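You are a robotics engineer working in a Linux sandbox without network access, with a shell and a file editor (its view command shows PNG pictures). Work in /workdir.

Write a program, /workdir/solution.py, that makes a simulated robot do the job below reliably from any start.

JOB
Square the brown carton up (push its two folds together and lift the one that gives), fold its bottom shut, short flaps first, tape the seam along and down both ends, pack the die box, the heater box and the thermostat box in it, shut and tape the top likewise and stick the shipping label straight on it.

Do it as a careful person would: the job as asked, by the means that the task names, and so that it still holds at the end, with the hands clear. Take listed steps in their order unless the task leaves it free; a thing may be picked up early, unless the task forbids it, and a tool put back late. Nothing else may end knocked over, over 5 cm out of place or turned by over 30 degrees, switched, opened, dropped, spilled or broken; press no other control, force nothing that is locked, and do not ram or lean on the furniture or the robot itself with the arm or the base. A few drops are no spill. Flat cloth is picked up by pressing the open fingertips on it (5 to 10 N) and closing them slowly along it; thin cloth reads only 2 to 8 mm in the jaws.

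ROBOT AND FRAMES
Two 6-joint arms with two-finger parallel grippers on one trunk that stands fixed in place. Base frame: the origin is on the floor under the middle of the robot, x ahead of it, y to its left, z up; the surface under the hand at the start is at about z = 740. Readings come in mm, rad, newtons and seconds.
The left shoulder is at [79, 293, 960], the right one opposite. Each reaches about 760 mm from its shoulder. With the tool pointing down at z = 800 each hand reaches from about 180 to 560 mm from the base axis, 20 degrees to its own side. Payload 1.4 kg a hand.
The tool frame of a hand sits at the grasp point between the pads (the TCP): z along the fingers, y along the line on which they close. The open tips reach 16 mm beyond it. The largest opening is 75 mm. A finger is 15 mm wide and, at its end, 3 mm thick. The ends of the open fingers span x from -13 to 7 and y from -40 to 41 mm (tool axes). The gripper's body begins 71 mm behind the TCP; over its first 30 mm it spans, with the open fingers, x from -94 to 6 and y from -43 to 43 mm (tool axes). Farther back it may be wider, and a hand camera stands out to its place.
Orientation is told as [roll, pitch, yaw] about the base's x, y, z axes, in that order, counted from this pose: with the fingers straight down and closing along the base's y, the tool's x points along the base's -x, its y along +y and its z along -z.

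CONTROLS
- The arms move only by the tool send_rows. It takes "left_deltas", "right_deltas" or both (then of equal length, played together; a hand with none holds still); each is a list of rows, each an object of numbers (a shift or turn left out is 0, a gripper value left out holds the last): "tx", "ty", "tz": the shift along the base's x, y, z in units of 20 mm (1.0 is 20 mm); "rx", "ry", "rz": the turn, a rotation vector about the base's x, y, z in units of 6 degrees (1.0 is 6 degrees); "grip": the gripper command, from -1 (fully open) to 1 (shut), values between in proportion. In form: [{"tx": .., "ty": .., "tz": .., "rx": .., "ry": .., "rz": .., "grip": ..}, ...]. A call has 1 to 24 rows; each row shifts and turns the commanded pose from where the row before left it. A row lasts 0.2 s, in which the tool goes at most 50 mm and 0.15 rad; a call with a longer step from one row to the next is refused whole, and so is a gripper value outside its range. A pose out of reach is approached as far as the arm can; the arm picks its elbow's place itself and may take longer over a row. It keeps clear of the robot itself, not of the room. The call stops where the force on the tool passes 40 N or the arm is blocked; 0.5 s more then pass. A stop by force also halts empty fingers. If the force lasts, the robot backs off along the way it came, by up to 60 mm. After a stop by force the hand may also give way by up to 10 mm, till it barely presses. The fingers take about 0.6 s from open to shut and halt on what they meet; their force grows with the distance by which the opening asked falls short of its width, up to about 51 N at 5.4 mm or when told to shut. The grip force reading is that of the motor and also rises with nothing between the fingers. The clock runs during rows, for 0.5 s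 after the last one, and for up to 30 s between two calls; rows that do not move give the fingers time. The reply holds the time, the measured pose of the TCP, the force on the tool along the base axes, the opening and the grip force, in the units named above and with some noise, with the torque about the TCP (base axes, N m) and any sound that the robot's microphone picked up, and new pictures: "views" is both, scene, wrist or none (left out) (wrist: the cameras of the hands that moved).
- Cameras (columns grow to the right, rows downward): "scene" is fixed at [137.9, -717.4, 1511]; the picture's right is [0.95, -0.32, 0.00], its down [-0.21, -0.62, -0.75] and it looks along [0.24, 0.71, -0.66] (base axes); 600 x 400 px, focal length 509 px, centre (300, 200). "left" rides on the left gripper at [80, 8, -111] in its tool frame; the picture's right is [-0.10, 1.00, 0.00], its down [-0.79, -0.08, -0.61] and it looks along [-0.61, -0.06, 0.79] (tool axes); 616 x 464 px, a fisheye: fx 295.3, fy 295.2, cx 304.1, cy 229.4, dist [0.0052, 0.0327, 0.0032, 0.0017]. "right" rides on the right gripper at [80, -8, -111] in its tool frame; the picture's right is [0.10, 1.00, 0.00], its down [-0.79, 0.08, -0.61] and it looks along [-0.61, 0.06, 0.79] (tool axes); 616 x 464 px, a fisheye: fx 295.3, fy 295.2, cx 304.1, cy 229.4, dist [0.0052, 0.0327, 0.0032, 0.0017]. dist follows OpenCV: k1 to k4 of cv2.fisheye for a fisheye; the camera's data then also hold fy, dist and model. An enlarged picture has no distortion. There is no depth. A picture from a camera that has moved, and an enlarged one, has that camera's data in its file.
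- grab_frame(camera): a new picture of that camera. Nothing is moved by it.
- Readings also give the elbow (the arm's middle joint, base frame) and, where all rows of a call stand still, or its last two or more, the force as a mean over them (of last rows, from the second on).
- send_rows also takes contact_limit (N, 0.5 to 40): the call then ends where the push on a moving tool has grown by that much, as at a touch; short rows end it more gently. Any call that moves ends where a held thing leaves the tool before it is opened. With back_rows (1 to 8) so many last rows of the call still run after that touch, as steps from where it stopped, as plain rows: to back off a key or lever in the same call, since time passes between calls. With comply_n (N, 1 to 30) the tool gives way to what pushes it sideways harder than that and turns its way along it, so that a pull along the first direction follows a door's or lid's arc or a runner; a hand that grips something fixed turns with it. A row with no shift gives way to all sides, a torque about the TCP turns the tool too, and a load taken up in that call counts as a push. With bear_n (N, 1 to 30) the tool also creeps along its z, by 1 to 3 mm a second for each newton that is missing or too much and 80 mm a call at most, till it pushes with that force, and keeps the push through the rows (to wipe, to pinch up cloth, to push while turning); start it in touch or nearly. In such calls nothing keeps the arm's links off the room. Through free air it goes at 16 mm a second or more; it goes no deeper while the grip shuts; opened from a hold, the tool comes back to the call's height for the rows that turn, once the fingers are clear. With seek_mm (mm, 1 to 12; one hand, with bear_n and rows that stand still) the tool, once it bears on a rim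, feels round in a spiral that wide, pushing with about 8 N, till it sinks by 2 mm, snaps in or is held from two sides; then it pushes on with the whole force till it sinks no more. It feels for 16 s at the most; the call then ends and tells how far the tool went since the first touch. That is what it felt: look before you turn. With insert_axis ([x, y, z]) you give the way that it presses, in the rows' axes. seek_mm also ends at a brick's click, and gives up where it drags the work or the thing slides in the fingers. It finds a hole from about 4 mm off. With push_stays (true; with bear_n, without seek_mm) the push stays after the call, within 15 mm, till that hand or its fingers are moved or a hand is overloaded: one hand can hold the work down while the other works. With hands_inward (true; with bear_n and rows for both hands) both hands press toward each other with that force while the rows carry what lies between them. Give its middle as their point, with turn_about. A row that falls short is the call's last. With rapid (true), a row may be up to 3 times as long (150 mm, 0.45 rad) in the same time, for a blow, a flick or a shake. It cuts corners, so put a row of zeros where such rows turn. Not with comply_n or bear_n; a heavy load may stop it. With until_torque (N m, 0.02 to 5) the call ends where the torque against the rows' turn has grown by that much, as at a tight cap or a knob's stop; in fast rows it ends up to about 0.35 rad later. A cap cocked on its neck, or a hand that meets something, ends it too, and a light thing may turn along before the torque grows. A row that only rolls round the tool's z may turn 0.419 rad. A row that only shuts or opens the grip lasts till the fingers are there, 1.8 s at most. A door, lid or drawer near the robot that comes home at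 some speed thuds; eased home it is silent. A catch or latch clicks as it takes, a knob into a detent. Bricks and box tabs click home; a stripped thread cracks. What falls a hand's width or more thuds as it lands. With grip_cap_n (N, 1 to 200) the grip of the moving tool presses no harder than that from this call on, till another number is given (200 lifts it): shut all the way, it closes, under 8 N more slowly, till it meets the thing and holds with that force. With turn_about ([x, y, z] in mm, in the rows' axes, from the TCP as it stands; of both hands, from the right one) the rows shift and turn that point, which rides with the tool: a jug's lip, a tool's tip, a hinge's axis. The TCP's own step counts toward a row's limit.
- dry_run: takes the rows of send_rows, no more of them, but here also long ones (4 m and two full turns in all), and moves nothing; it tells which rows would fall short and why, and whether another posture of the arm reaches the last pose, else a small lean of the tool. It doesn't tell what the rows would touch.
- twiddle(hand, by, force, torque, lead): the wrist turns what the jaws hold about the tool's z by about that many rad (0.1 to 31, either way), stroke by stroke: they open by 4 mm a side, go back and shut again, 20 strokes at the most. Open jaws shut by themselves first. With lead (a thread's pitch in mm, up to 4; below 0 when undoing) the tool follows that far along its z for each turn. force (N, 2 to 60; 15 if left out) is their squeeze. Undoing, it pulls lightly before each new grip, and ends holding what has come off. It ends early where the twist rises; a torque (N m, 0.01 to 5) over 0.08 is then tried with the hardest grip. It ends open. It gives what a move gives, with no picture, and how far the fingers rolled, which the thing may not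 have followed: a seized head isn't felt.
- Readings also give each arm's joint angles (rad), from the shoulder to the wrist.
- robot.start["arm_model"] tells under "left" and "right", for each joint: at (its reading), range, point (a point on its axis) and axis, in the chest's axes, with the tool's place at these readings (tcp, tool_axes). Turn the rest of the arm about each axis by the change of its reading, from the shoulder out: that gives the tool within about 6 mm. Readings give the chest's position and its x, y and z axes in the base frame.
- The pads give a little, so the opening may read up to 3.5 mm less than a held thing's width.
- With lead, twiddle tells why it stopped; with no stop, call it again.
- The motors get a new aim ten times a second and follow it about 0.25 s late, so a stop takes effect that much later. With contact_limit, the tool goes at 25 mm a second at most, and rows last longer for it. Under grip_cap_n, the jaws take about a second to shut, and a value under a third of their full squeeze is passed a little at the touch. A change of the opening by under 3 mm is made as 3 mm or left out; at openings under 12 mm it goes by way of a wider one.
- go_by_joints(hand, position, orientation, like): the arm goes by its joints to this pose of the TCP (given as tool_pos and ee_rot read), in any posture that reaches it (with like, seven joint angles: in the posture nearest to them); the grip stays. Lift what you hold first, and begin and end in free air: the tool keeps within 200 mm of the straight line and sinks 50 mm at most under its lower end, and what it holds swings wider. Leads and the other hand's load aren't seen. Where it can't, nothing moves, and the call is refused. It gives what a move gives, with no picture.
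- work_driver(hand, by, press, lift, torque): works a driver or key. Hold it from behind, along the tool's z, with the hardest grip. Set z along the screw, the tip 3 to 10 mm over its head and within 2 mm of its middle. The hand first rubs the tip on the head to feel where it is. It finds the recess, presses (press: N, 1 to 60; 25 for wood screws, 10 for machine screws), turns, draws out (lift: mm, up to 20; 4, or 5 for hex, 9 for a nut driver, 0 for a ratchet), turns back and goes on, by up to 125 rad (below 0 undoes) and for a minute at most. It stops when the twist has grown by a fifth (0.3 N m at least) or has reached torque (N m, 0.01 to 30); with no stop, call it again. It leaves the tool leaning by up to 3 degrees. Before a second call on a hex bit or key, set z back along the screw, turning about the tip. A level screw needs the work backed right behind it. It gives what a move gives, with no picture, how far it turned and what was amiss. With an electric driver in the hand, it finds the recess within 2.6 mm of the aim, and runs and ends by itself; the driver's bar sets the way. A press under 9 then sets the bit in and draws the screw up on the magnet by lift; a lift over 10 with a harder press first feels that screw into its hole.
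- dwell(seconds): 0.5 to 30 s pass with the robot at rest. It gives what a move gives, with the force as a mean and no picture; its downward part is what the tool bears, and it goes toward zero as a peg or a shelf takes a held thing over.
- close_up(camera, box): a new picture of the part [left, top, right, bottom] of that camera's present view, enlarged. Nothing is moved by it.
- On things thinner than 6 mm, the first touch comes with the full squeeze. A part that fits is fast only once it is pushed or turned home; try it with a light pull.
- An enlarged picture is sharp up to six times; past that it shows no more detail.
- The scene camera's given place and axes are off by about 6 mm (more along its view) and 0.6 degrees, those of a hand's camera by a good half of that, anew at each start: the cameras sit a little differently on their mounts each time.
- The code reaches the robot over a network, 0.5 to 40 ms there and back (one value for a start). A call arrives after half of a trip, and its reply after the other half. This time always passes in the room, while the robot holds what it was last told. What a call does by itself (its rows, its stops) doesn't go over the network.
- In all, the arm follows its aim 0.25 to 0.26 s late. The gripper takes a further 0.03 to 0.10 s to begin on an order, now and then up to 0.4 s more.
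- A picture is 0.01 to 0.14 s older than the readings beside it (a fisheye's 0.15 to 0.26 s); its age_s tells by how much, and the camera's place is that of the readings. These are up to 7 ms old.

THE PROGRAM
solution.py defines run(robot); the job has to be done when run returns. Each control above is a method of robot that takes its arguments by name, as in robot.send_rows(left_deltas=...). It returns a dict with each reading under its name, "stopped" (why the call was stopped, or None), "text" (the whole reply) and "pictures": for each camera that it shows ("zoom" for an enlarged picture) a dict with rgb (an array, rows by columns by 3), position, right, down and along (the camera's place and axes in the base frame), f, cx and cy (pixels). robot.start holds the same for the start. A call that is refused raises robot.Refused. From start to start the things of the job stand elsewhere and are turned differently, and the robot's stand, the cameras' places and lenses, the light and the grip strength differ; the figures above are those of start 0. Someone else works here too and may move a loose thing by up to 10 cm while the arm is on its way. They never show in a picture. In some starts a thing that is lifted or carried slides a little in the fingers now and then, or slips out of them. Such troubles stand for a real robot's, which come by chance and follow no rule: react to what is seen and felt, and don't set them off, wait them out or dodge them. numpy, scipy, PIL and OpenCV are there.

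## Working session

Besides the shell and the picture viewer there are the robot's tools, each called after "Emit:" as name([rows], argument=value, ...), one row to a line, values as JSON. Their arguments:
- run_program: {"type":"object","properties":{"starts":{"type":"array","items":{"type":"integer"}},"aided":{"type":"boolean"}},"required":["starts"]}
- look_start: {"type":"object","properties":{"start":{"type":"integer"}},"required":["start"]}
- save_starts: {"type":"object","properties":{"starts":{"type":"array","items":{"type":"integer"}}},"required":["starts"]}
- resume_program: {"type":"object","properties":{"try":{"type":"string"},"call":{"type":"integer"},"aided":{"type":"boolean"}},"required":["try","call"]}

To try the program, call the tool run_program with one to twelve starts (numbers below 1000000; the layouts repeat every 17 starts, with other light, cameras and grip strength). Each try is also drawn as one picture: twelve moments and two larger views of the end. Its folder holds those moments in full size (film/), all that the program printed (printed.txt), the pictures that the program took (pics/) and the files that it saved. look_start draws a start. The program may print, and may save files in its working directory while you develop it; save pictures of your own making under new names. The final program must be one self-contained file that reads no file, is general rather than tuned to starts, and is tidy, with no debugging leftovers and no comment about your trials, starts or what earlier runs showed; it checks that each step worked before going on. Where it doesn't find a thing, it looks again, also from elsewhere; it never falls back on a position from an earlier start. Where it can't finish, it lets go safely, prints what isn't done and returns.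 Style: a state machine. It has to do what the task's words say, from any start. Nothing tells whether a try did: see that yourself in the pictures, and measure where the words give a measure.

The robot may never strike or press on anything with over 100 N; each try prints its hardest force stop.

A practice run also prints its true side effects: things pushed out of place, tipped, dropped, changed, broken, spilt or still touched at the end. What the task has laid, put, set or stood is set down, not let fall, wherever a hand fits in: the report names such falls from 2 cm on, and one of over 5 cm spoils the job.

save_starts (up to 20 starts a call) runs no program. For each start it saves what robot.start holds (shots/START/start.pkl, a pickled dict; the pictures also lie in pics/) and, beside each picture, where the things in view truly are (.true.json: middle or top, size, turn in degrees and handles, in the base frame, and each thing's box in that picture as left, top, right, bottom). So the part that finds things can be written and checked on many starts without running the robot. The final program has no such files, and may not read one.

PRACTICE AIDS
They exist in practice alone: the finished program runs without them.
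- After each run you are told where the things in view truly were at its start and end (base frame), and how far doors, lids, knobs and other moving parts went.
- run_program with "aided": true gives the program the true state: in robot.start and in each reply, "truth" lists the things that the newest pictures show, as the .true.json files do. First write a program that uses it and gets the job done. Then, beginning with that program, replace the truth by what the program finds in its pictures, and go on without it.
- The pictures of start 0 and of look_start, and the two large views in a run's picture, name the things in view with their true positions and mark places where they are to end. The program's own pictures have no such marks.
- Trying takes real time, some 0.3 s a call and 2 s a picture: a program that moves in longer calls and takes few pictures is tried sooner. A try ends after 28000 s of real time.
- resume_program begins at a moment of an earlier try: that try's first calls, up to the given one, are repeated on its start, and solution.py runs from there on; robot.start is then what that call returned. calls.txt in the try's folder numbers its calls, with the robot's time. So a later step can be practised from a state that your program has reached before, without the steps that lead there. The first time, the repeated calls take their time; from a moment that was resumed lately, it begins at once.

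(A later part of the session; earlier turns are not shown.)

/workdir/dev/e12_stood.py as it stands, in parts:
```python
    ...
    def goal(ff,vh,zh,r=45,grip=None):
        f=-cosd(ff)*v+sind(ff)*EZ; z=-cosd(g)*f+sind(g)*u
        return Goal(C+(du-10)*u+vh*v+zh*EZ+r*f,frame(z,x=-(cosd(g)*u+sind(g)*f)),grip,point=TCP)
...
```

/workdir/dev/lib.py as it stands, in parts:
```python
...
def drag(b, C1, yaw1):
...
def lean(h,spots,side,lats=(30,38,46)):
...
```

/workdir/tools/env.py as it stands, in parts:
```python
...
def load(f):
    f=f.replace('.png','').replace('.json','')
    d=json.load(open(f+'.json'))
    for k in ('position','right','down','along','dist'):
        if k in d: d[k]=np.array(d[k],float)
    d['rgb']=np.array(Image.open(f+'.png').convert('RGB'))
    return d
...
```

View /tmp/m.png

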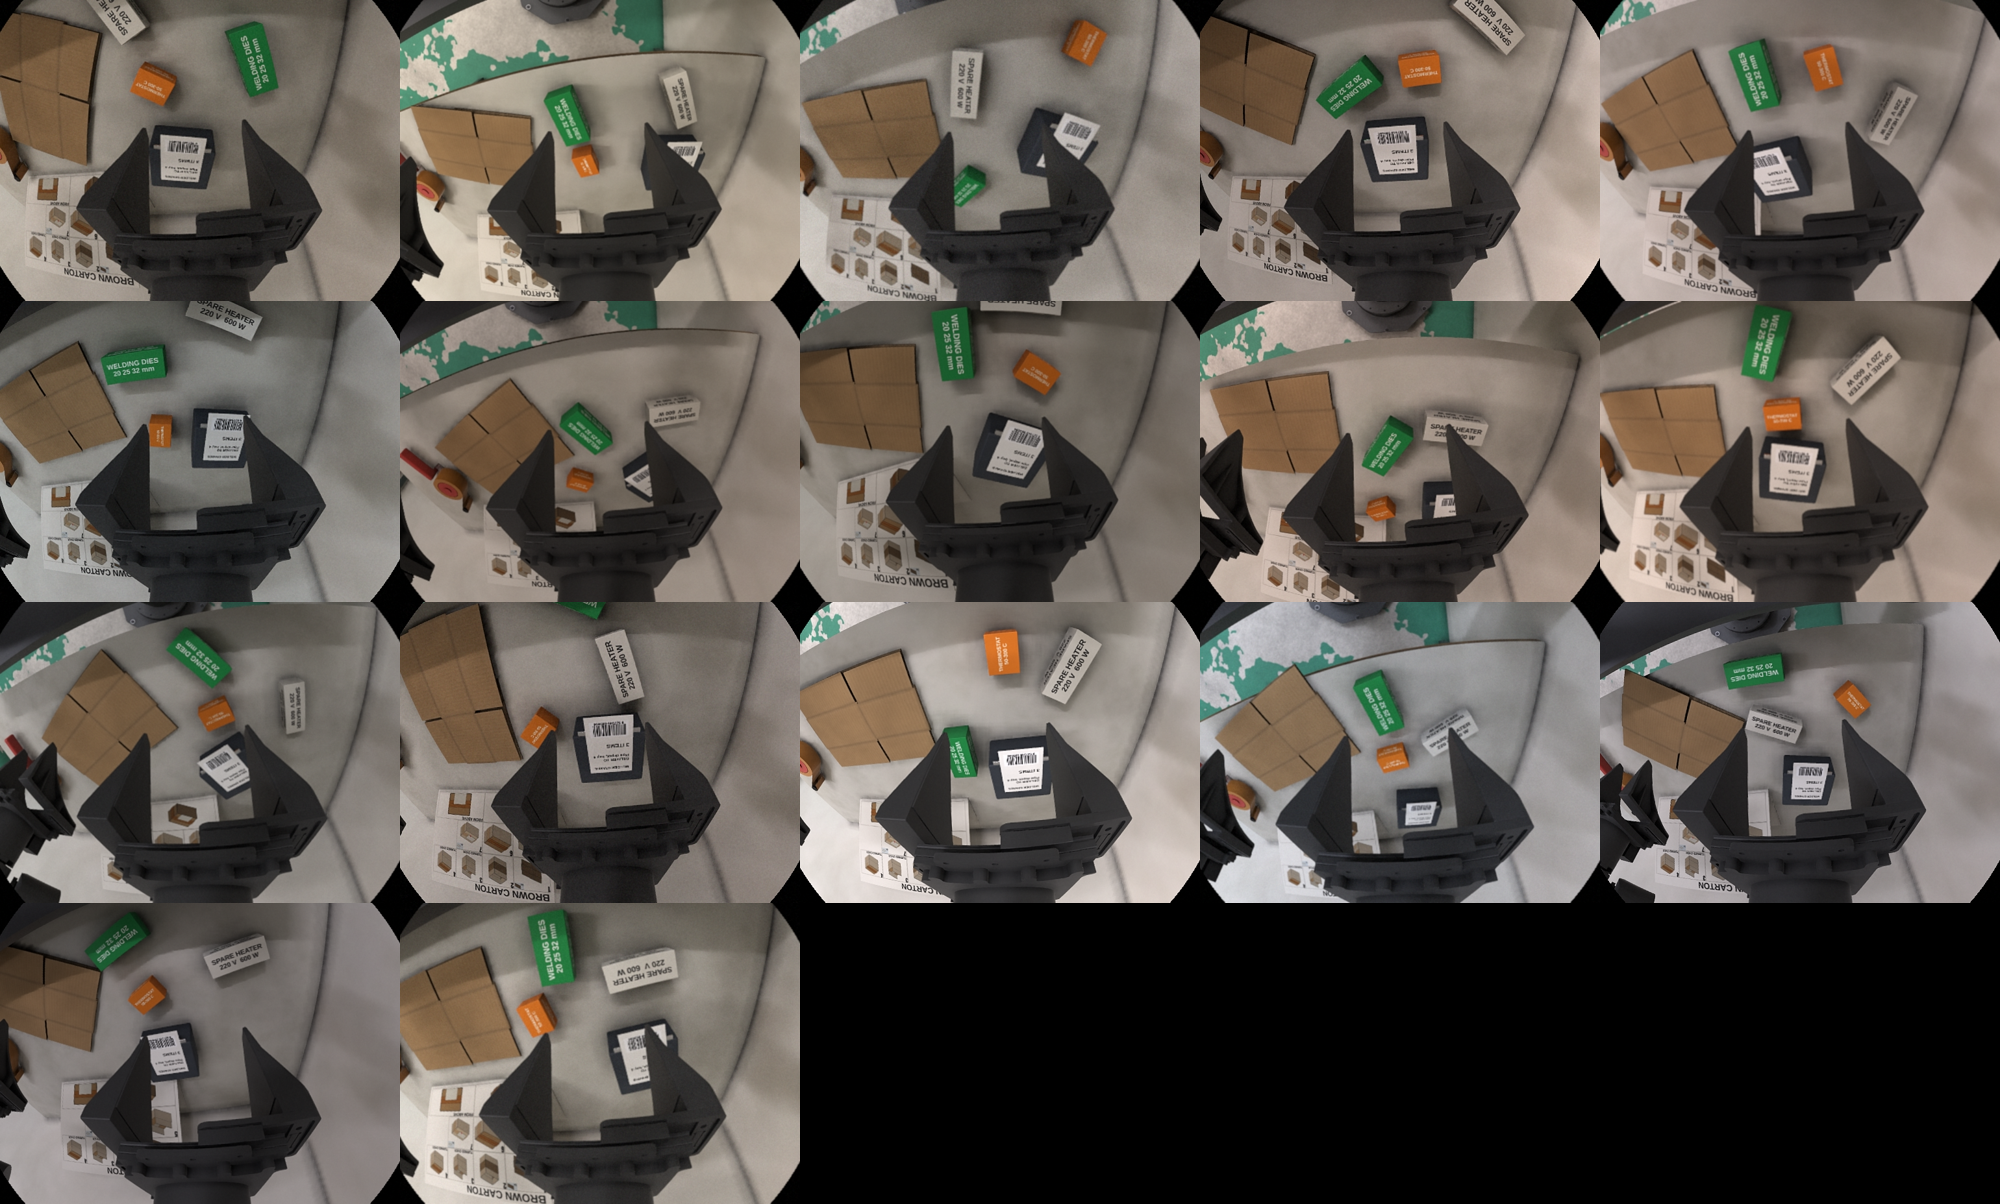

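```bash
cd /workdir; mkdir -p src; cat > src/a_geo.py <<'E'
import math

import cv2
import numpy as np
from scipy.spatial.transform import Rotation

EX, EY, EZ = np.eye(3)
FLAT = np.array([1.0, 1.0, 0.0])
DOWN = np.diag([-1.0, 1.0, -1.0])
HANDS = LEFT, RIGHT = ('left', 'right')
OTHER = {LEFT: RIGHT, RIGHT: LEFT}
TABLE = 740.0
TCP, TIP = np.zeros(3), 16*EZ
CORNERS = np.array([(x, y, z) for x in (-1, 1) for y in (-1, 1) for z in (-1, 1)], float)


class Trouble(Exception):
    """A step did not work."""


def V(*values):
    return np.array(values, float)


def norm(v):
    return float(np.linalg.norm(v))


def unit(v):
    return v/np.linalg.norm(v, axis=-1, keepdims=True)


def dot(a, b):
    return (a*b).sum(-1)


def sind(a):
    return np.sin(np.radians(a))


def cosd(a):
    return np.cos(np.radians(a))


def heading(v):
    return math.degrees(math.atan2(v[1], v[0]))


def toward(degrees):
    return V(cosd(degrees), sind(degrees), 0)


def wrap(a, period=360.0):
    return (a + period/2) % period - period/2


def exp_rot(v):
    return cv2.Rodrigues(np.asarray(v, float))[0]


def log_rot(R):
    return Rotation.from_matrix(R).as_rotvec()


def rot(axis, degrees):
    return exp_rot(unit(axis)*math.radians(degrees))


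def rz(degrees):
    return rot(EZ, degrees)


def frame(z, y=None, x=None):
    """Tool axes from the fingers' direction and a wish for the y or the x axis."""
    z = unit(z)
    x = unit(np.cross(y, z) if y is not None else x - z*(x @ z))
    return np.column_stack([x, np.cross(z, x), z])


def on_table(p):
    return V(p[0], p[1], TABLE)


# ---------------------------------------------------------------- the arms

E
cat > src/b_arm.py <<'E'
class Arm:
    """Kinematics of one arm, and what it takes to make its soft joints arrive."""
    UPPER, FORE, CRANK, WRIST, HAND = 264.0, math.hypot(245, 60), math.atan2(60, 245), 74.0, V(44, 0, 166.35)
    STIFFNESS = V(80, 80, 80, 10, 10, 10)
    FRICTION = V(6, 21, 19, 21, 17, 17)*1e-3

    def __init__(self, hand, start):
        self.side = 1 if hand == LEFT else -1
        self.base = V(*start['chest position']) + V(60, 300*self.side, 0)
        self.low, self.high = np.delete(start['arm_model'][hand]['range'], 2, axis=0).T
        self.load, self.held, self.gap = None, np.zeros((0, 4)), 75.0
        self.sag, self.drag = np.zeros(6), self.FRICTION.copy()
        self.doubt = np.array([np.diag([10e-3, 0.3*f])**2 for f in self.FRICTION])

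    def rest(self, p, R):
        """Takes this pose as both wanted and commanded."""
        self.q = self.believed = self.seen = self.command = self.solve(p, R)[0]
        self.lean, self.effort, self.trim = np.zeros((3, 6))
        self.sent = p, R

    def plane(self, azimuth):
        c, s = np.cos(azimuth)[..., None], np.sin(azimuth)[..., None]
        return c*EX + s*EY, c*EY - s*EX

    def chain(self, q):
        """Shoulder, elbow, knuckle, wrist and TCP, the tool's axes and the six joint axes."""
        out, left = self.plane(-self.side*q[..., 0])
        q = q[..., None]

        def link(angle):
            return np.sin(angle)*out + np.cos(angle)*EZ
        pitch = q[..., 1:4, :].sum(-2)
        shoulder = self.base + 20*out
        elbow = shoulder + self.UPPER*link(q[..., 1, :])
        knuckle = elbow + self.FORE*link(q[..., 1, :] + q[..., 2, :] - self.CRANK)
        wrist = knuckle + self.WRIST*link(pitch)
        back = link(pitch + math.pi/2)
        z = np.sin(q[..., 4, :])*link(pitch) - self.side*np.cos(q[..., 4, :])*left
        x = np.cos(q[..., 5, :])*back - self.side*np.sin(q[..., 5, :])*np.cross(z, back)
        tcp = wrist + self.HAND[0]*x + self.HAND[2]*z
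        axes = [-self.side*EZ + 0*z, left, left, left, -self.side*back, -self.side*z]
        return np.stack([shoulder, elbow, knuckle, wrist, tcp], -2), np.stack([x, np.cross(z, x), z], -1), np.stack(axes, -2)

    def pose(self, q):
        points, R, _ = self.chain(q)
        return points[..., 4, :], R

    def solve(self, p, R):
        """Joint angles for poses of the TCP, and by how many degrees they are within reach."""
        x, z = R[..., 0], R[..., 2]
        wrist = p - R @ self.HAND - self.base
        azimuth = np.arctan2(wrist[..., 1], wrist[..., 0])
        out, left = self.plane(azimuth)
        pitch = (np.arctan2(dot(z, out), z[..., 2]) + 1) % (2*math.pi) - 1
        back = np.cos(pitch)[..., None]*out - np.sin(pitch)[..., None]*EZ
        a, b = dot(wrist, out) - 20 - self.WRIST*np.sin(pitch), wrist[..., 2] - self.WRIST*np.cos(pitch)
        bend = np.arccos(np.clip((a*a + b*b - self.UPPER**2 - self.FORE**2)/(2*self.UPPER*self.FORE), -1, 1))
        lift = np.arctan2(a, b) - np.arctan2(self.FORE*np.sin(bend), self.UPPER + self.FORE*np.cos(bend))
        q = np.stack([-self.side*azimuth, lift, bend + self.CRANK, pitch - lift - bend - self.CRANK,
                      np.arccos(np.clip(-self.side*dot(z, left), -1, 1)),
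                      -self.side*np.arctan2(dot(np.cross(back, x), z), dot(back, x))], -1)
        stretch = np.degrees(bend) - 15 - np.maximum(0, np.hypot(a, b) - self.UPPER - self.FORE)
        return q, np.minimum(np.degrees(np.minimum(q - self.low, self.high - q).min(-1)), stretch)

    def levers(self, q, point):
        """How a point of the tool moves with each joint."""
        points, R, axes = self.chain(q)
        return np.cross(axes, points[4] + R @ point - np.vstack([self.base, points[[0, 1, 2, 3, 3]]]))

    def windup(self, q, force, point):
        """How far the joints must be wound up to bear the load and exert this force at a point of the tool."""
        torque = self.levers(q, point) @ force
        if self.load is not None:
            torque = torque + self.load[0]*self.levers(q, self.load[1])[:, 2]
        return torque/1000/self.STIFFNESS

    def aim(self, q, effort):
        """The pose to command so that the joints come to q."""
        self.lean = np.clip(self.lean + (q - self.believed)/0.004, -1, 1)
        self.q = self.believed = q
        self.effort = effort
        self.command = np.clip(q + self.sag + self.lean*self.drag + effort, self.low + 0.01, self.high - 0.01)
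        self.command[2] = max(self.command[2], self.CRANK + 0.1)
        return self.pose(self.command)

    def observe(self, q):
        """In free air: learns each joint's sag and friction (a Kalman filter) from where it came to rest."""
        moved, wound = q - self.seen, self.command - q - self.effort
        for j in range(6):
            P = self.doubt[j] + np.diag([2e-3 + 0.01*min(1.0, norm(moved)), 3e-4])**2
            if abs(self.lean[j]) > 0.95 and moved[j]*self.lean[j] > 0.006:
                H = V(1, np.sign(self.lean[j]))
                gain = P @ H/(H @ P @ H + 4e-3**2)
                step = gain*np.clip(wound[j] - self.sag[j] - H[1]*self.drag[j], -0.04, 0.04)
                self.sag[j] += step[0]
                self.drag[j] = np.clip(self.drag[j] + step[1], 0.4*self.FRICTION[j], 2*self.FRICTION[j])
                P = P - np.outer(gain, H @ P)
            self.doubt[j] = P
        self.sag = np.clip(self.sag, wound - 1.2*self.drag, wound + 1.2*self.drag)
        self.lean = np.clip((wound - self.sag)/self.drag, -1, 1)
        self.believed = self.seen = q

    def steer(self, q, normals, point, gain):
        """In touch: winds the joints up against the error that lies across these directions."""
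        error = self.q - q
        if len(normals):
            N = self.levers(self.q, point) @ np.array(normals).T
            give = N/self.STIFFNESS[:, None]
            error = error - give @ np.linalg.solve(N.T @ give, N.T @ error)
        self.trim = self.trim + gain*error

    def spheres(self, q, gap=None):
        """Centres and radii of balls that cover the arm, the hand and what it holds; the fingertips come first."""
        half = (self.gap if gap is None else gap)/2
        fingers = [(x, s*(half + r - 1), z, r) for z, xs, r in (
            (12, (-3, 2), 4), (-2, (-11, 0), 6), (-18, (-22, -2), 8), (-35, (-38, -21, -4), 10), (-53, (-72, -50, -28, -7), 13))
            for x in xs for s in (-1, 1)]
        body = [(x, y, -84, 14) for x in (-80, -56, -32, -8) for y in (-29, 29)] + [(-80, 0, -84, 14), (-8, 0, -84, 14)]
        rest = [(-44, 0, -115, 31), (-44, 0, -145, 33), (20, 0, -115, 10), (50, 0, -120, 10), (90, 0, -121, 20)]
        local = np.vstack([fingers + body + rest, self.held])
        points, R, axes = self.chain(q)
        shoulder, elbow, knuckle, wrist, tcp = (points[..., k, :] for k in range(5))
        links = [wrist, wrist + 45*self.side*axes[..., 4, :], knuckle, elbow, (shoulder + elbow)/2]
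        links += [elbow + s*(knuckle - elbow) for s in (0.25, 0.5, 0.75)]
        centres = np.concatenate([tcp[..., None, :] + local[:, :3] @ np.swapaxes(R, -1, -2), np.stack(links, -2)], -2)
        return centres, np.concatenate([local[:, 3], [38, 33, 42, 52, 42, 52, 44, 40]])


class Goal:
    """Where a point of the tool is to go, with the tool's axes and the opening; any push means that it touches."""

    def __init__(self, at=None, R=None, gap=None, push=None, point=TIP, q=None):
        self.at, self.R, self.gap, self.point, self.q = at, R, gap, point, q
        self.touch = push is not None
        self.push = push if self.touch else np.zeros(3)


class Rig:
    """Both arms: turns goals into rows and keeps the readings."""

    def __init__(self, robot):
        self.robot, self.now, self.heard = robot, robot.start, ''
        self.arm = {h: Arm(h, robot.start) for h in HANDS}
        for h in HANDS:
            self.arm[h].rest(*self.pose(h))

    def call(self, name, **arguments):
        try:
            reply = getattr(self.robot, name)(**arguments)
        except self.robot.Refused as why:
            raise Trouble(f'the robot refused: {why}') from why
        if 'left_tool_pos' in reply:
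            self.now = reply
        self.heard += ''.join(line for line in reply['text'].split('\n') if line.startswith('heard'))
        return reply

    def pose(self, h):
        return V(*self.now[h + '_tool_pos']), Rotation.from_euler('xyz', self.now[h + '_ee_rot']).as_matrix() @ DOWN

    def joints(self, h):
        return self.arm[h].solve(*self.pose(h))[0]

    def where(self, h, point=TIP):
        p, R = self.pose(h)
        return p + R @ point

    def wanted(self, h, point=TIP):
        p, R = self.arm[h].pose(self.arm[h].q)
        return p + R @ point, R

    def gap(self, h):
        return self.now[h + '_finger_gap']

    def leg(self, h, goal, speed, turn):
        """Number of rows to a goal, and the joints as a function of the share of the way."""
        arm = self.arm[h]
        q0, (p0, R0) = arm.q, self.wanted(h, goal.point)
        if goal.q is not None:
            p, R = arm.pose(q0 + np.linspace(0, 1, 6)[:, None]*(goal.q - q0))
            way = np.linalg.norm(np.diff(p + R @ goal.point, axis=0), axis=1).max()*5
            swing = max(norm(log_rot(b @ a.T)) for a, b in zip(R, R[1:]))*5
            return max(way/speed, math.degrees(max(swing, np.abs(goal.q - q0).max()/1.5))/turn)/0.2, lambda s: q0 + s*(goal.q - q0)
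        shift = np.zeros(3) if goal.at is None else goal.at - p0
        swing = np.zeros(3) if goal.R is None else log_rot(goal.R @ R0.T)

        def joints(s):
            R = exp_rot(s*swing) @ R0
            q, margin = arm.solve(p0 + s*shift - R @ goal.point, R)
            self.margin = min(self.margin, margin)
            return np.clip(q, arm.low + 0.02, arm.high - 0.02)
        return max(norm(shift)/speed, math.degrees(norm(swing))/turn)/0.2, joints

    def move(self, speed=230, turn=40, hold=0, settle=0, cap=None, **ways):
        """Moves the named hands through their goals, in step; with settle, till they are that near (mm)."""
        ways = {h: w if isinstance(w, list) else [w] for h, w in ways.items() if w}
        rows = {h: [] for h in ways}
        self.margin = 90.0
        last = max(map(len, ways.values())) - 1
        for k in range(last + 1):
            goals = {h: w[min(k, len(w) - 1)] for h, w in ways.items()}
            legs = {h: self.leg(h, g, speed, turn) for h, g in goals.items()}
            length = max(leg[0] for leg in legs.values())
            head, tail = [0.5]*int(k == 0 and length > 1.5), [0.6, 0.25]*(k == last)
            steps = head + [1.0]*max(k < last, math.ceil(length - sum(head + tail) - 0.05)) + tail
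            effort = {h: self.arm[h].effort for h in ways}
            for h, g in goals.items():
                self.arm[h].trim = self.arm[h].trim*g.touch
            for s in np.cumsum(steps)/sum(steps):
                aims = {}
                for h, g in goals.items():
                    arm, q = self.arm[h], legs[h][1](s)
                    aims[h] = arm.aim(q, (1 - s)*effort[h] + s*(arm.windup(q, g.push, g.point) + arm.trim))
                self.add_rows(rows, aims, goals)
        self.send({h: r + [{'tx': 0.0}]*hold for h, r in rows.items()}, **({'grip_cap_n': cap} if cap else {}))
        free = [h for h, g in goals.items() if not g.touch]
        for h in goals:
            if h in free:
                self.arm[h].observe(self.joints(h))
            self.arm[h].seen = self.joints(h)
        for _ in range(3*bool(settle)):
            off = {h: Goal(point=goals[h].point) for h in free
                   if norm(self.where(h, goals[h].point) - self.wanted(h, goals[h].point)[0]) > settle}
            if off:
                self.move(**off)

    def steer(self, h, normals=(), point=TIP, gain=0.6):
        self.arm[h].steer(self.joints(h), normals, point, gain)

    def add_rows(self, rows, aims, goals):
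        steps = {h: np.concatenate([(p - self.arm[h].sent[0])/20, np.degrees(log_rot(R @ self.arm[h].sent[1].T))/6])
                 for h, (p, R) in aims.items()}
        parts = math.ceil(max(max(norm(s[:3])/2.48, norm(s[3:])/1.42, 1e-6) for s in steps.values()))
        for h, step in steps.items():
            row = dict(zip(('tx', 'ty', 'tz', 'rx', 'ry', 'rz'), map(float, step/parts)))
            if goals[h].gap is not None:
                row['grip'] = float(np.clip(1 - goals[h].gap/37.5, -1, 1))
            rows[h] += [row]*parts
            self.arm[h].sent = aims[h]

    def send(self, rows, **options):
        for i in range(0, len(next(iter(rows.values()))), 24):
            reply = self.call('send_rows', **{h + '_deltas': r[i:i + 24] for h, r in rows.items()}, **options)
            for h in HANDS:
                self.arm[h].gap = self.gap(h)
            if reply['stopped'] or 'out of reach' in reply['text']:
                for h in rows:
                    self.arm[h].rest(*self.pose(h))
                raise Trouble(f"the {' and '.join(rows)} hand was stopped: {reply['stopped'] or 'out of reach'}")


E
cat > /tmp/t.py <<'E'
import pickle
for f in ('a_geo','b_arm'): exec(open(f'/workdir/src/{f}.py').read())
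np.set_printoptions(precision=3,suppress=True,linewidth=200)
for s in (0,5,9,13):
    st=pickle.load(open(f'/workdir/shots/{s}/start.pkl','rb'))
    class Rb: start=st
    b=Rig(Rb)
    for h in HANDS:
        a=b.arm[h]; q=np.delete(st[h+'_joint angles'],2)
        print(st['chest position'],b.joints(h)-q, a.pose(a.q)[0]-b.pose(h)[0], a.chain(a.q)[0][1]-st[h+'_elbow'], np.abs(a.chain(a.q)[2]-np.delete(st['arm_model'][h]['axis'],2,0)).max().round(3))
q=a.q+np.random.randn(6)*.4
print(a.solve(*a.pose(q))[0]-q)
J=np.array([(a.pose(q+1e-5*e)[0]-a.pose(q)[0])/1e-5 for e in np.eye(6)]); print(np.abs(J-a.levers(q,TCP)).max())
c,r=a.spheres(a.q); print(c.shape, c[-8:]-0, np.delete(st['arm_model'][h]['point'],2,0)+st['chest position'])
import time; Q=q+np.random.randn(1000,6); t=time.time(); a.spheres(Q); print(time.time()-t)
E
python3 /tmp/t.py; grep -h "heard" -r runs/049*/printed.txt runs/051*/printed.txt | head -3; head -c 600 runs/049*/calls.txt
```

```text
[-0.1, 0.1, 960.1] [ 0.001 -0.    -0.002 -0.     0.001  0.002] [-0. -0.  0.] [ 0.19  -0.619  0.023] 0.001
[-0.1, 0.1, 960.1] [-0.001  0.001  0.001 -0.001 -0.001 -0.002] [0. 0. 0.] [ 0.124  0.348 -0.001] 0.001
[0.0, -0.2, 960.1] [-0.001 -0.     0.002 -0.001 -0.002  0.001] [-0.  0.  0.] [0.215 0.32  0.65 ] 0.001
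[0.0, -0.2, 960.1] [ 0.001  0.    -0.     0.001 -0.     0.001] [0. 0. 0.] [-0.453  0.24  -0.185] 0.001
[-0.1, 0.1, 959.9] [ 0.001  0.    -0.001  0.001 -0.001 -0.001] [0. 0. 0.] [ 0.376 -0.093  0.243] 0.001
[-0.1, 0.1, 959.9] [-0.    -0.001  0.001  0.     0.    -0.   ] [0. 0. 0.] [-0.598 -0.455 -0.257] 0.001
[0.1, -0.1, 960.1] [ 0.001  0.001 -0.001  0.     0.001 -0.001] [ 0. -0. -0.] [ 0.061 -0.245  0.428] 0.001
[0.1, -0.1, 960.1] [-0.001 -0.     0.002 -0.001 -0.     0.   ] [ 0.  0. -0.] [-0.122 -0.388 -0.297] 0.0
[-0.  0.  0.  0.  0. -0.]
0.0015502171348487082
(49, 3) [[ 349.834 -134.496 1120.102]
 [ 388.9   -112.167 1120.63 ]
 [ 349.081 -134.926 1194.097]
 [ 130.978 -259.588 1216.803]
 [ 104.221 -274.882 1088.452]
 [ 185.504 -228.423 1211.127]
 [ 240.03  -197.257 1205.45 ]
 [ 294.555 -166.092 1199.774]] [[  60.1 -300.1  919.2]
 [  77.4 -290.2  960.1]
 [ 131.  -259.5 1216.8]
 [ 349.1 -134.8 1194.5]
 [ 384.2 -114.8 1121. ]
 [ 349.9 -133.5 1085.2]]
0.0024187564849853516
[323] TEXT ['heard: rip']
[324] TEXT ['heard: rip']
[342] TEXT ['heard: rip']
1 2.2 s send_rows
2 2.2 s grab_frame
3 4.8 s send_rows
4 5.5 s send_rows
5 6.2 s send_rows
6 7.1 s send_rows
7 8.2 s send_rows
8 9.9 s send_rows
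9 10.9 s send_rows
10 13.7 s send_rows
11 13.7 s grab_frame
12 16.0 s send_rows
13 16.1 s grab_frame
14 17.3 s send_rows
15 18.2 s send_rows
16 19.0 s send_rows
17 20.1 s send_rows
18 21.1 s send_rows
19 21.9 s send_rows
20 22.6 s send_rows
21 23.3 s send_rows
22 25.5 s send_rows
23 27.0 s send_rows
24 28.2 s send_rows
25 28.2 s grab_frame
26 29.1 s send_rows
27 29.1 s grab_frame
28 30.2 s send_rows
29 30.2 s grab_frame
30 31.4 s send_rows
31 32.5 s s
```

```bash
cd /workdir; python3 - <<'E'
s=open('src/b_arm.py').read()
s=s.replace("""        links = [wrist, wrist + 45*self.side*axes[..., 4, :], knuckle, elbow, (shoulder + elbow)/2]
        links += [elbow + s*(knuckle - elbow) for s in (0.25, 0.5, 0.75)]
""","""        crank = elbow + 60*unit(np.cross(knuckle - elbow, axes[..., 2, :]))
        links = [wrist, wrist + 45*self.side*axes[..., 4, :], knuckle] + [knuckle + s*(crank - knuckle) for s in (0.25, 0.5, 0.75, 1)]
        links += [elbow + s*(shoulder - elbow) for s in (0, 0.25, 0.5, 0.75, 1)]
""").replace("[38, 33, 42, 52, 42, 52, 44, 40]","[38, 33, 42, 38, 38, 45, 50, 48, 40, 40, 40, 45]")
open('src/b_arm.py','w').write(s)
E
cat > src/c_space.py <<'E'
# ---------------------------------------------------------------- free space

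class Block:
    """A box in space; its paint tells how it looks."""

    def __init__(self, centre, axes, size, paint=None):
        self.centre, self.axes, self.half, self.paint = centre, axes, np.asarray(size, float)/2, paint

    def corners(self):
        return self.centre + (CORNERS*self.half) @ self.axes.T

    def placed(self, p, R):
        return Block(p + R @ self.centre, R @ self.axes, 2*self.half, self.paint)

    def distance(self, points):
        d = np.abs((points - self.centre) @ self.axes) - self.half
        return np.linalg.norm(np.maximum(d, 0), axis=-1) + np.minimum(d.max(-1), 0)


class Space:
    """Plans the arms' ways among the things that are known."""
    TIPS, ARM = 8, 12

    def __init__(self, rig):
        self.rig, self.arm, self.things = rig, rig.arm, {}
        chest = V(*rig.now['chest position'])
        self.body = Block(chest - 260*EZ, np.eye(3), (250, 900, 600))
        self.top = Block(V(500, 0, TABLE - 200), np.eye(3), (2000, 3000, 400))
        self.random = np.random.default_rng(0)

    def blocks(self, without=()):
        return [block for name, thing in self.things.items() if name not in without for block in thing.blocks()]

    def clearance(self, h, q, gap=None, without=(), tips=True, extra=()):
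        """Least distance from an arm in these postures to the things, the table and the robot's body."""
        centres, radii = self.arm[h].spheres(q, gap)
        least = (self.body.distance(centres[..., :-self.ARM + 3, :]) - radii[:-self.ARM + 3]).min(-1) + 15
        first = 0 if tips else self.TIPS
        for block in self.blocks(without) + [self.top] + list(extra):
            least = np.minimum(least, (block.distance(centres[..., first:, :]) - radii[first:]).min(-1))
        return least

    def apart(self, left, right, gaps=(None, None)):
        """Least distance between the arms in these postures."""
        (a, ra), (b, rb) = self.arm[LEFT].spheres(left, gaps[0]), self.arm[RIGHT].spheres(right, gaps[1])
        square = dot(a, a)[..., :, None] + dot(b, b)[..., None, :] - 2*a @ np.swapaxes(b, -1, -2)
        return (np.sqrt(np.maximum(square, 0)) - ra[:, None] - rb).min((-1, -2))

    def room(self, moving, gap=None):
        """Clearance of the moving arms, also from each other."""
        q = {h: moving.get(h, self.arm[h].q) for h in HANDS}
        least = self.apart(q[LEFT], q[RIGHT]) - 25
        for h in moving:
            least = np.minimum(least, self.clearance(h, q[h]))
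        return least

    def free(self, start, end, need):
        """Is the straight way by the joints clear? Near its ends less room will do."""
        n = 2 + int(max(np.abs(end[h] - start[h]).max() for h in end)/0.05)
        s = np.linspace(0, 1, n)
        room = self.room({h: start[h] + s[:, None]*(end[h] - start[h]) for h in end})
        steps = np.arange(n)
        return bool((room >= np.minimum(need, np.minimum(room[0] + 3*steps, room[-1] + 3*steps[::-1]) - 2)).all())

    def route(self, h, end):
        """Postures that lead one arm to a posture."""
        arm = self.arm[h]
        start = arm.q
        for need in (25, 12):
            if self.free({h: start}, {h: end}, need):
                return [end]
            share = self.random.uniform(size=(600, 1))
            vias = start + share*(end - start) + self.random.normal(size=(600, 6))*0.35*self.random.uniform(0.3, 1.5, (600, 1))
            vias = vias[((vias > arm.low + 0.15) & (vias < arm.high - 0.15)).all(1) & (vias[:, 2] > 0.6)]
            vias = vias[self.room({h: vias}) > need + 10]
            vias = sorted(vias, key=lambda q: norm(q - start) + norm(q - end))[:80]
            first, second = [], []
            for via in vias:
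                there, onward = self.free({h: start}, {h: via}, need), self.free({h: via}, {h: end}, need)
                if there and onward:
                    return [via, end]
                first += [via]*there
                second += [via]*onward
            pairs = sorted(((a, b) for a in first[:12] for b in second[:12]), key=lambda pair: norm(pair[0] - pair[1]))
            for a, b in pairs[:40]:
                if self.free({h: a}, {h: b}, need):
                    return [a, b, end]
        return None

    def travel(self, gaps={}, **ends):
        """Takes the named arms to these postures: together if that is clear, else one by one."""
        ends = {h: q for h, q in ends.items() if np.abs(q - self.arm[h].q).max() > 0.005 or h in gaps}
        if ends and self.free({h: self.arm[h].q for h in ends}, ends, 25):
            return self.rig.move(**{h: Goal(q=q, gap=gaps.get(h)) for h, q in ends.items()})
        while ends:
            for h in ends:
                way = self.route(h, ends[h]) if self.room({h: ends[h]}) > -15 else None
                if way is not None:
                    self.rig.move(**{h: [Goal(q=q, gap=gaps.get(h)) for q in way]})
                    del ends[h]
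                    break
            else:
                raise Trouble(f"no free way for the {' or '.join(ends)} arm")

    def rate(self, h, at, R, point=TIP, **how):
        """How well poses are reached: the lesser of the joints' margin (degrees) and the clearance (mm)."""
        q, margin = self.arm[h].solve(at - R @ point, R)
        return np.minimum(margin, self.clearance(h, q, **how) + 5)

    def posture(self, h, at, R, point=TIP):
        q, margin = self.arm[h].solve(at - R @ point, R)
        if margin < -5:
            raise Trouble(f'out of reach for the {h} arm')
        return q

    def hiding(self, h, q, eye, points):
        """The share of these points that an arm hides from a camera."""
        centres, radii = self.arm[h].spheres(q)
        sight, offset = unit(points - eye), centres - eye
        along = offset @ sight.T
        hit = (dot(offset, offset)[..., None] - along**2 < (radii[:, None] + 8)**2) & (along < np.linalg.norm(points - eye, axis=1))
        return hit.any(-2).mean(-1)

    def make_way(self, eye, points, hands=HANDS):
        """Takes the arms out of a camera's sight of these points."""
        ends = {}
        for h in hands:
            arm = self.arm[h]
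            turns = (-20, 0, 20) if h == LEFT else (-100, -80, -60, -40, -20, 0, 20)
            q = np.radians([(turn, lift, bend, np.clip(pitch - lift - bend, -70, 70), 90, 0) for turn in turns
                            for lift in (-40, -20, 0, 20) for bend in (50, 75, 100) for pitch in (120, 160)])
            q[:, 5] = np.clip(arm.q[5], -0.8, 0.8)
            q = np.vstack([arm.q, q])
            cost = np.abs(q - arm.q).max(1) + 12*self.hiding(h, q, eye, points) + 20*(self.room({h: q}) < 30)
            ends[h] = q[np.argmin(cost)]
        self.travel(**ends)


E
cat > src/dev.py <<'E'
np.set_printoptions(precision=1, suppress=True, linewidth=200)
import pickle, base64, time
class DevRig(Rig):
    def __init__(s, robot):
        s.T = {}; s.newest = []; s.n = 0; s.log = []
        s.note(robot.start); Rig.__init__(s, robot)
    def note(s, r):
        if r.get('truth'):
            s.newest = r['truth']
            for t in r['truth']: s.T[t['name'].replace('brown carton ', '')] = t
    def call(s, name, **kw):
        s.n += 1
        r = Rig.call(s, name, **kw); s.note(r)
        if r.get('stopped'): print(f'[{s.n}] STOPPED', r['stopped'])
        extra = [l for l in r['text'].split('\n') if not l.startswith(('left_','right_','clock','chest','left joints','right joints','stopped','truth','stops so far'))]
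        if extra and name=='send_rows': print(f'[{s.n}] TEXT', extra)
        return r
    def move(s, **kw):
        Rig.move(s, **kw)
        if s.margin < -8: print(f'[{s.n}] IK MARGIN {s.margin:.0f}')
    def show(s, tag='', hands=HANDS):
        o = f"[{s.n}] {tag} t={s.now['clock']:.0f}"
        for h in hands:
            p, R = s.pose(h); pc, Rc = s.wanted(h)
            o += f" | {h[0]} {s.where(h)} e{s.where(h)-pc} r{np.degrees(norm(log_rot(R@Rc.T))):.1f} F{V(*s.now[h+'_contact_force']).round()} g{s.gap(h):.1f}"
        print(o)
    def record(s, tag, cam, box=None):
        r = s.call('grab_frame', camera=cam) if box is None else s.call('close_up', camera=cam, box=[int(v) for v in box])
        p = r['pictures'][cam if box is None else 'zoom']
        s.log.append(dict(tag=tag, n=s.n, cam=cam, pic=p, truth=r.get('truth'), pose={h: s.pose(h) for h in HANDS}, gap={h: s.gap(h) for h in HANDS}))
        return p
E
cat > src/survey.py <<'E'
def run(robot):
    b=DevRig(robot); sp=Space(b); sc=robot.start['pictures']['scene']; eye=V(*sc['position'])
    class Th:
        def __init__(s,*bl): s.bl=list(bl)
        def blocks(s): return s.bl
    sp.things['all']=Th(Block(V(400,-100,770),np.eye(3),(600,1100,90)),Block(V(790,-170,870),np.eye(3),(300,600,270)))
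    def px(P):
        d=P-eye; return V(sc['cx'],sc['cy'])+sc['f']*V(d@sc['right'],d@sc['down'])/(d@sc['along'])
    def zoom(tag,P,mm):
        u=px(P); w=mm*sc['f']/norm(P-eye); b.record(tag,'scene',np.clip([u[0]-w*1.5,u[1]-w,u[0]+w*1.5,u[1]+w],0,[600,400,600,400]))
    try:
        pts=np.array([(x,y,750) for x in (250,400,550) for y in (-450,-300,-150,0,150,300)],float)
        sp.make_way(eye,pts); print([(np.degrees(b.arm[h].q).round(),sp.hiding(h,b.arm[h].q,eye,pts)) for h in HANDS])
        b.record('park','scene'); zoom('carton',V(400,-150,750),200); zoom('boxes',V(420,180,760),200)
        for h in HANDS: b.record('park',h)
        park={h:b.arm[h].q for h in HANDS}
        for h in HANDS:
            s=1 if h==LEFT else -1
            poses=[(V(380,-130+s*230,900),rot(EY,-15)@DOWN),(V(380,-130+s*104,850),rz(90*s*0)@rot(EX,-30*s)@rot(EY,-10)@DOWN),(V(460,-60,850),rot(EX,-20*s)@rot(EY,-35)@DOWN),
                   (V(330,-150,850),rot(EX,-30*s)@DOWN),(V(380,-130+s*60,880),rz(-60*s)@rot(EY,-15)@DOWN),(V(400,-130+s*150,880),rz(50*s)@rot(EY,-15)@DOWN)]
            if h==RIGHT: poses+=[(V(400,-450,880),rot(EY,-10)@DOWN),(V(380,-430,860),rz(-122)@DOWN),(V(400,-170,1000),frame(toward(45),x=unit(-EZ-0.3*toward(135))))]
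            else: poses+=[(V(400,200,880),rot(EY,-10)@DOWN),(V(470,190,870),rot(EY,-45)@DOWN)]
            for k,(P,R) in enumerate(poses):
                q,m=b.arm[h].solve(P-R@TIP,R)
                if m<0: print('skip',h,k,round(m)); continue
                try: sp.travel(gaps={h:0},**{h:q})
                except Trouble as e: print(h,k,e); continue
                b.move(**{h:Goal()},hold=1); b.record(f'{h}{k}',h); zoom(f'{h}{k}',b.where(h),60)
            sp.travel(**{h:park[h]})
    finally:
        pickle.dump(dict(log=b.log,T=b.T),open('log.pkl','wb'))
E
cat > mk.sh <<'E'
#!/bin/bash
cd /workdir
: > solution.py
for f in "$@"; do cat src/$f*.py >> solution.py; done
if [ -n "$CK" ]; then f=$(ls $CK); echo "RESUME = '$(base64 -w0 $f)'" >> solution.py; echo $f; fi
python3 -m py_compile solution.py
E
./mk.sh a_ b_ c_ dev survey
cat > tools/fake.py <<'E'
import pickle, numpy as np
from scipy.spatial.transform import Rotation as Rot
class Fake:
    """Perfect tracking, no world."""
    class Refused(Exception): pass
    def __init__(s,n):
        s.start=pickle.load(open(f'/workdir/shots/{n}/start.pkl','rb')); s.now=dict(s.start); s.t=0; s.calls=0
    def send_rows(s,left_deltas=None,right_deltas=None,**kw):
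        n=dict(s.now); s.calls+=1
        for h,rows in (('left',left_deltas),('right',right_deltas)):
            if not rows: continue
            assert len(rows)<=24
            p=np.array(n[h+'_tool_pos'],float); R=Rot.from_euler('xyz',n[h+'_ee_rot'])
            for r in rows:
                d=20*np.array([r.get(k,0) for k in ('tx','ty','tz')]); w=np.radians(6)*np.array([r.get(k,0) for k in ('rx','ry','rz')])
                assert np.linalg.norm(d)<=50 and np.linalg.norm(w)<=0.15
                p=p+d; R=Rot.from_rotvec(w)*R
                if 'grip' in r: n[h+'_finger_gap']=37.5*(1-r['grip'])
            n[h+'_tool_pos']=p; n[h+'_ee_rot']=R.as_euler('xyz'); k=len(rows)
        n['clock']+=0.2*k+0.5; n['text']=''; n['stopped']=None; s.now=n; return n
    def dwell(s,seconds): s.now['clock']+=seconds; s.now['text']=''; return s.now
    def grab_frame(s,camera): return dict(s.now,text='',pictures=s.start['pictures'])
    def close_up(s,camera,box): return dict(s.now,text='',pictures={'zoom':s.start['pictures'][camera]})
E
cd /tmp; python3 - <<'E'
import sys,time; sys.path.insert(0,'/workdir/tools'); sys.path.insert(0,'/workdir')
from fake import Fake; import solution as S
S.Arm.FRICTION=S.Arm.FRICTION*1e-2
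for n in (0,2,3,9,12):
    r=Fake(n); t=time.time(); S.run(r); print(n,r.now['clock'],time.time()-t)
E
```

```text
[1] TEXT ['']
[(array([21., 20., 86., 73., 91., 20.]), np.float64(0.0)), (array([20.,  0., 75., 70., 90., 17.]), np.float64(0.0))]
[7] TEXT ['']
[8] TEXT ['']
[11] TEXT ['']
[12] TEXT ['']
[15] TEXT ['']
[16] TEXT ['']
[19] TEXT ['']
[20] TEXT ['']
[23] TEXT ['']
[24] TEXT ['']
[27] TEXT ['']
[28] TEXT ['']
[31] TEXT ['']
[32] TEXT ['']
[35] TEXT ['']
[36] TEXT ['']
[39] TEXT ['']
[40] TEXT ['']
[41] TEXT ['']
[44] TEXT ['']
[45] TEXT ['']
[48] TEXT ['']
[49] TEXT ['']
[52] TEXT ['']
[53] TEXT ['']
[56] TEXT ['']
[57] TEXT ['']
[60] TEXT ['']
[61] TEXT ['']
[64] TEXT ['']
[65] TEXT ['']
[68] TEXT ['']
[69] TEXT ['']
[72] TEXT ['']
[73] TEXT ['']
[74] TEXT ['']
[77] TEXT ['']
0 69.60000000000001 0.33681702613830566
[1] TEXT ['']
[(array([15., 12., 97., 70., 90., 15.]), np.float64(0.0)), (array([  0.,  20.,  75.,  65.,  90., -20.]), np.float64(0.16666666666666666))]
[7] TEXT ['']
[8] TEXT ['']
[11] TEXT ['']
[12] TEXT ['']
[15] TEXT ['']
[16] TEXT ['']
[19] TEXT ['']
[20] TEXT ['']
[23] TEXT ['']
[24] TEXT ['']
[27] TEXT ['']
[28] TEXT ['']
[31] TEXT ['']
[32] TEXT ['']
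[35] TEXT ['']
[36] TEXT ['']
[39] TEXT ['']
[40] TEXT ['']
[41] TEXT ['']
[44] TEXT ['']
[45] TEXT ['']
[48] TEXT ['']
[49] TEXT ['']
[52] TEXT ['']
[53] TEXT ['']
[56] TEXT ['']
[57] TEXT ['']
[60] TEXT ['']
[61] TEXT ['']
[64] TEXT ['']
[65] TEXT ['']
[68] TEXT ['']
[69] TEXT ['']
[72] TEXT ['']
[73] TEXT ['']
[74] TEXT ['']
[77] TEXT ['']
2 68.80000000000001 0.23316574096679688
[1] TEXT ['']
[(array([ 0.,  0., 75., 70., 90., 19.]), np.float64(0.0)), (array([  0., -20.,  50.,  70.,  90.,  32.]), np.float64(0.0))]
[7] TEXT ['']
[8] TEXT ['']
[11] TEXT ['']
[12] TEXT ['']
[15] TEXT ['']
[16] TEXT ['']
[19] TEXT ['']
[20] TEXT ['']
[23] TEXT ['']
[24] TEXT ['']
[27] TEXT ['']
[28] TEXT ['']
[31] TEXT ['']
[32] TEXT ['']
[35] TEXT ['']
[36] TEXT ['']
[39] TEXT ['']
[40] TEXT ['']
[41] TEXT ['']
[44] TEXT ['']
[45] TEXT ['']
[48] TEXT ['']
[49] TEXT ['']
[52] TEXT ['']
[53] TEXT ['']
[56] TEXT ['']
[57] TEXT ['']
[60] TEXT ['']
[61] TEXT ['']
[64] TEXT ['']
[65] TEXT ['']
[68] TEXT ['']
[69] TEXT ['']
[72] TEXT ['']
[73] TEXT ['']
[74] TEXT ['']
[77] TEXT ['']
3 73.0 0.24938154220581055
[1] TEXT ['']
[(array([ 0.,  0., 75., 45., 90., 30.]), np.float64(0.0)), (array([-20., -20.,  75.,  65.,  90.,  16.]), np.float64(0.0))]
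[7] TEXT ['']
[8] TEXT ['']
[11] TEXT ['']
[12] TEXT ['']
[15] TEXT ['']
[16] TEXT ['']
[19] TEXT ['']
[20] TEXT ['']
[23] TEXT ['']
[24] TEXT ['']
[27] TEXT ['']
[28] TEXT ['']
[31] TEXT ['']
[32] TEXT ['']
[35] TEXT ['']
[36] TEXT ['']
[39] TEXT ['']
[40] TEXT ['']
[41] TEXT ['']
[44] TEXT ['']
[45] TEXT ['']
[48] TEXT ['']
[49] TEXT ['']
[52] TEXT ['']
[53] TEXT ['']
[56] TEXT ['']
[57] TEXT ['']
[60] TEXT ['']
[61] TEXT ['']
[64] TEXT ['']
[65] TEXT ['']
[68] TEXT ['']
[69] TEXT ['']
[72] TEXT ['']
[73] TEXT ['']
[74] TEXT ['']
[77] TEXT ['']
9 72.4 0.24522924423217773
[1] TEXT ['']
[(array([ 14.,  10., 100.,  70.,  91.,  13.]), np.float64(0.0)), (array([20.,  0., 75., 70., 90., 46.]), np.float64(0.0))]
[7] TEXT ['']
[8] TEXT ['']
[11] TEXT ['']
[12] TEXT ['']
[15] TEXT ['']
[16] TEXT ['']
[19] TEXT ['']
[20] TEXT ['']
[23] TEXT ['']
[24] TEXT ['']
[27] TEXT ['']
[28] TEXT ['']
[31] TEXT ['']
[32] TEXT ['']
[35] TEXT ['']
[36] TEXT ['']
[39] TEXT ['']
[40] TEXT ['']
[41] TEXT ['']
[44] TEXT ['']
[45] TEXT ['']
[48] TEXT ['']
[49] TEXT ['']
[52] TEXT ['']
[53] TEXT ['']
[56] TEXT ['']
[57] TEXT ['']
[60] TEXT ['']
[61] TEXT ['']
[64] TEXT ['']
[65] TEXT ['']
[68] TEXT ['']
[69] TEXT ['']
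[72] TEXT ['']
[73] TEXT ['']
[74] TEXT ['']
[77] TEXT ['']
12 70.80000000000001 0.3080880641937256
```

```bash
cd /workdir; sed -i "s/if not l.startswith(('left_'/if l and not l.startswith(('left_'/" src/dev.py; ./mk.sh a_ b_ c_ dev survey
```

```text
(no output)
```

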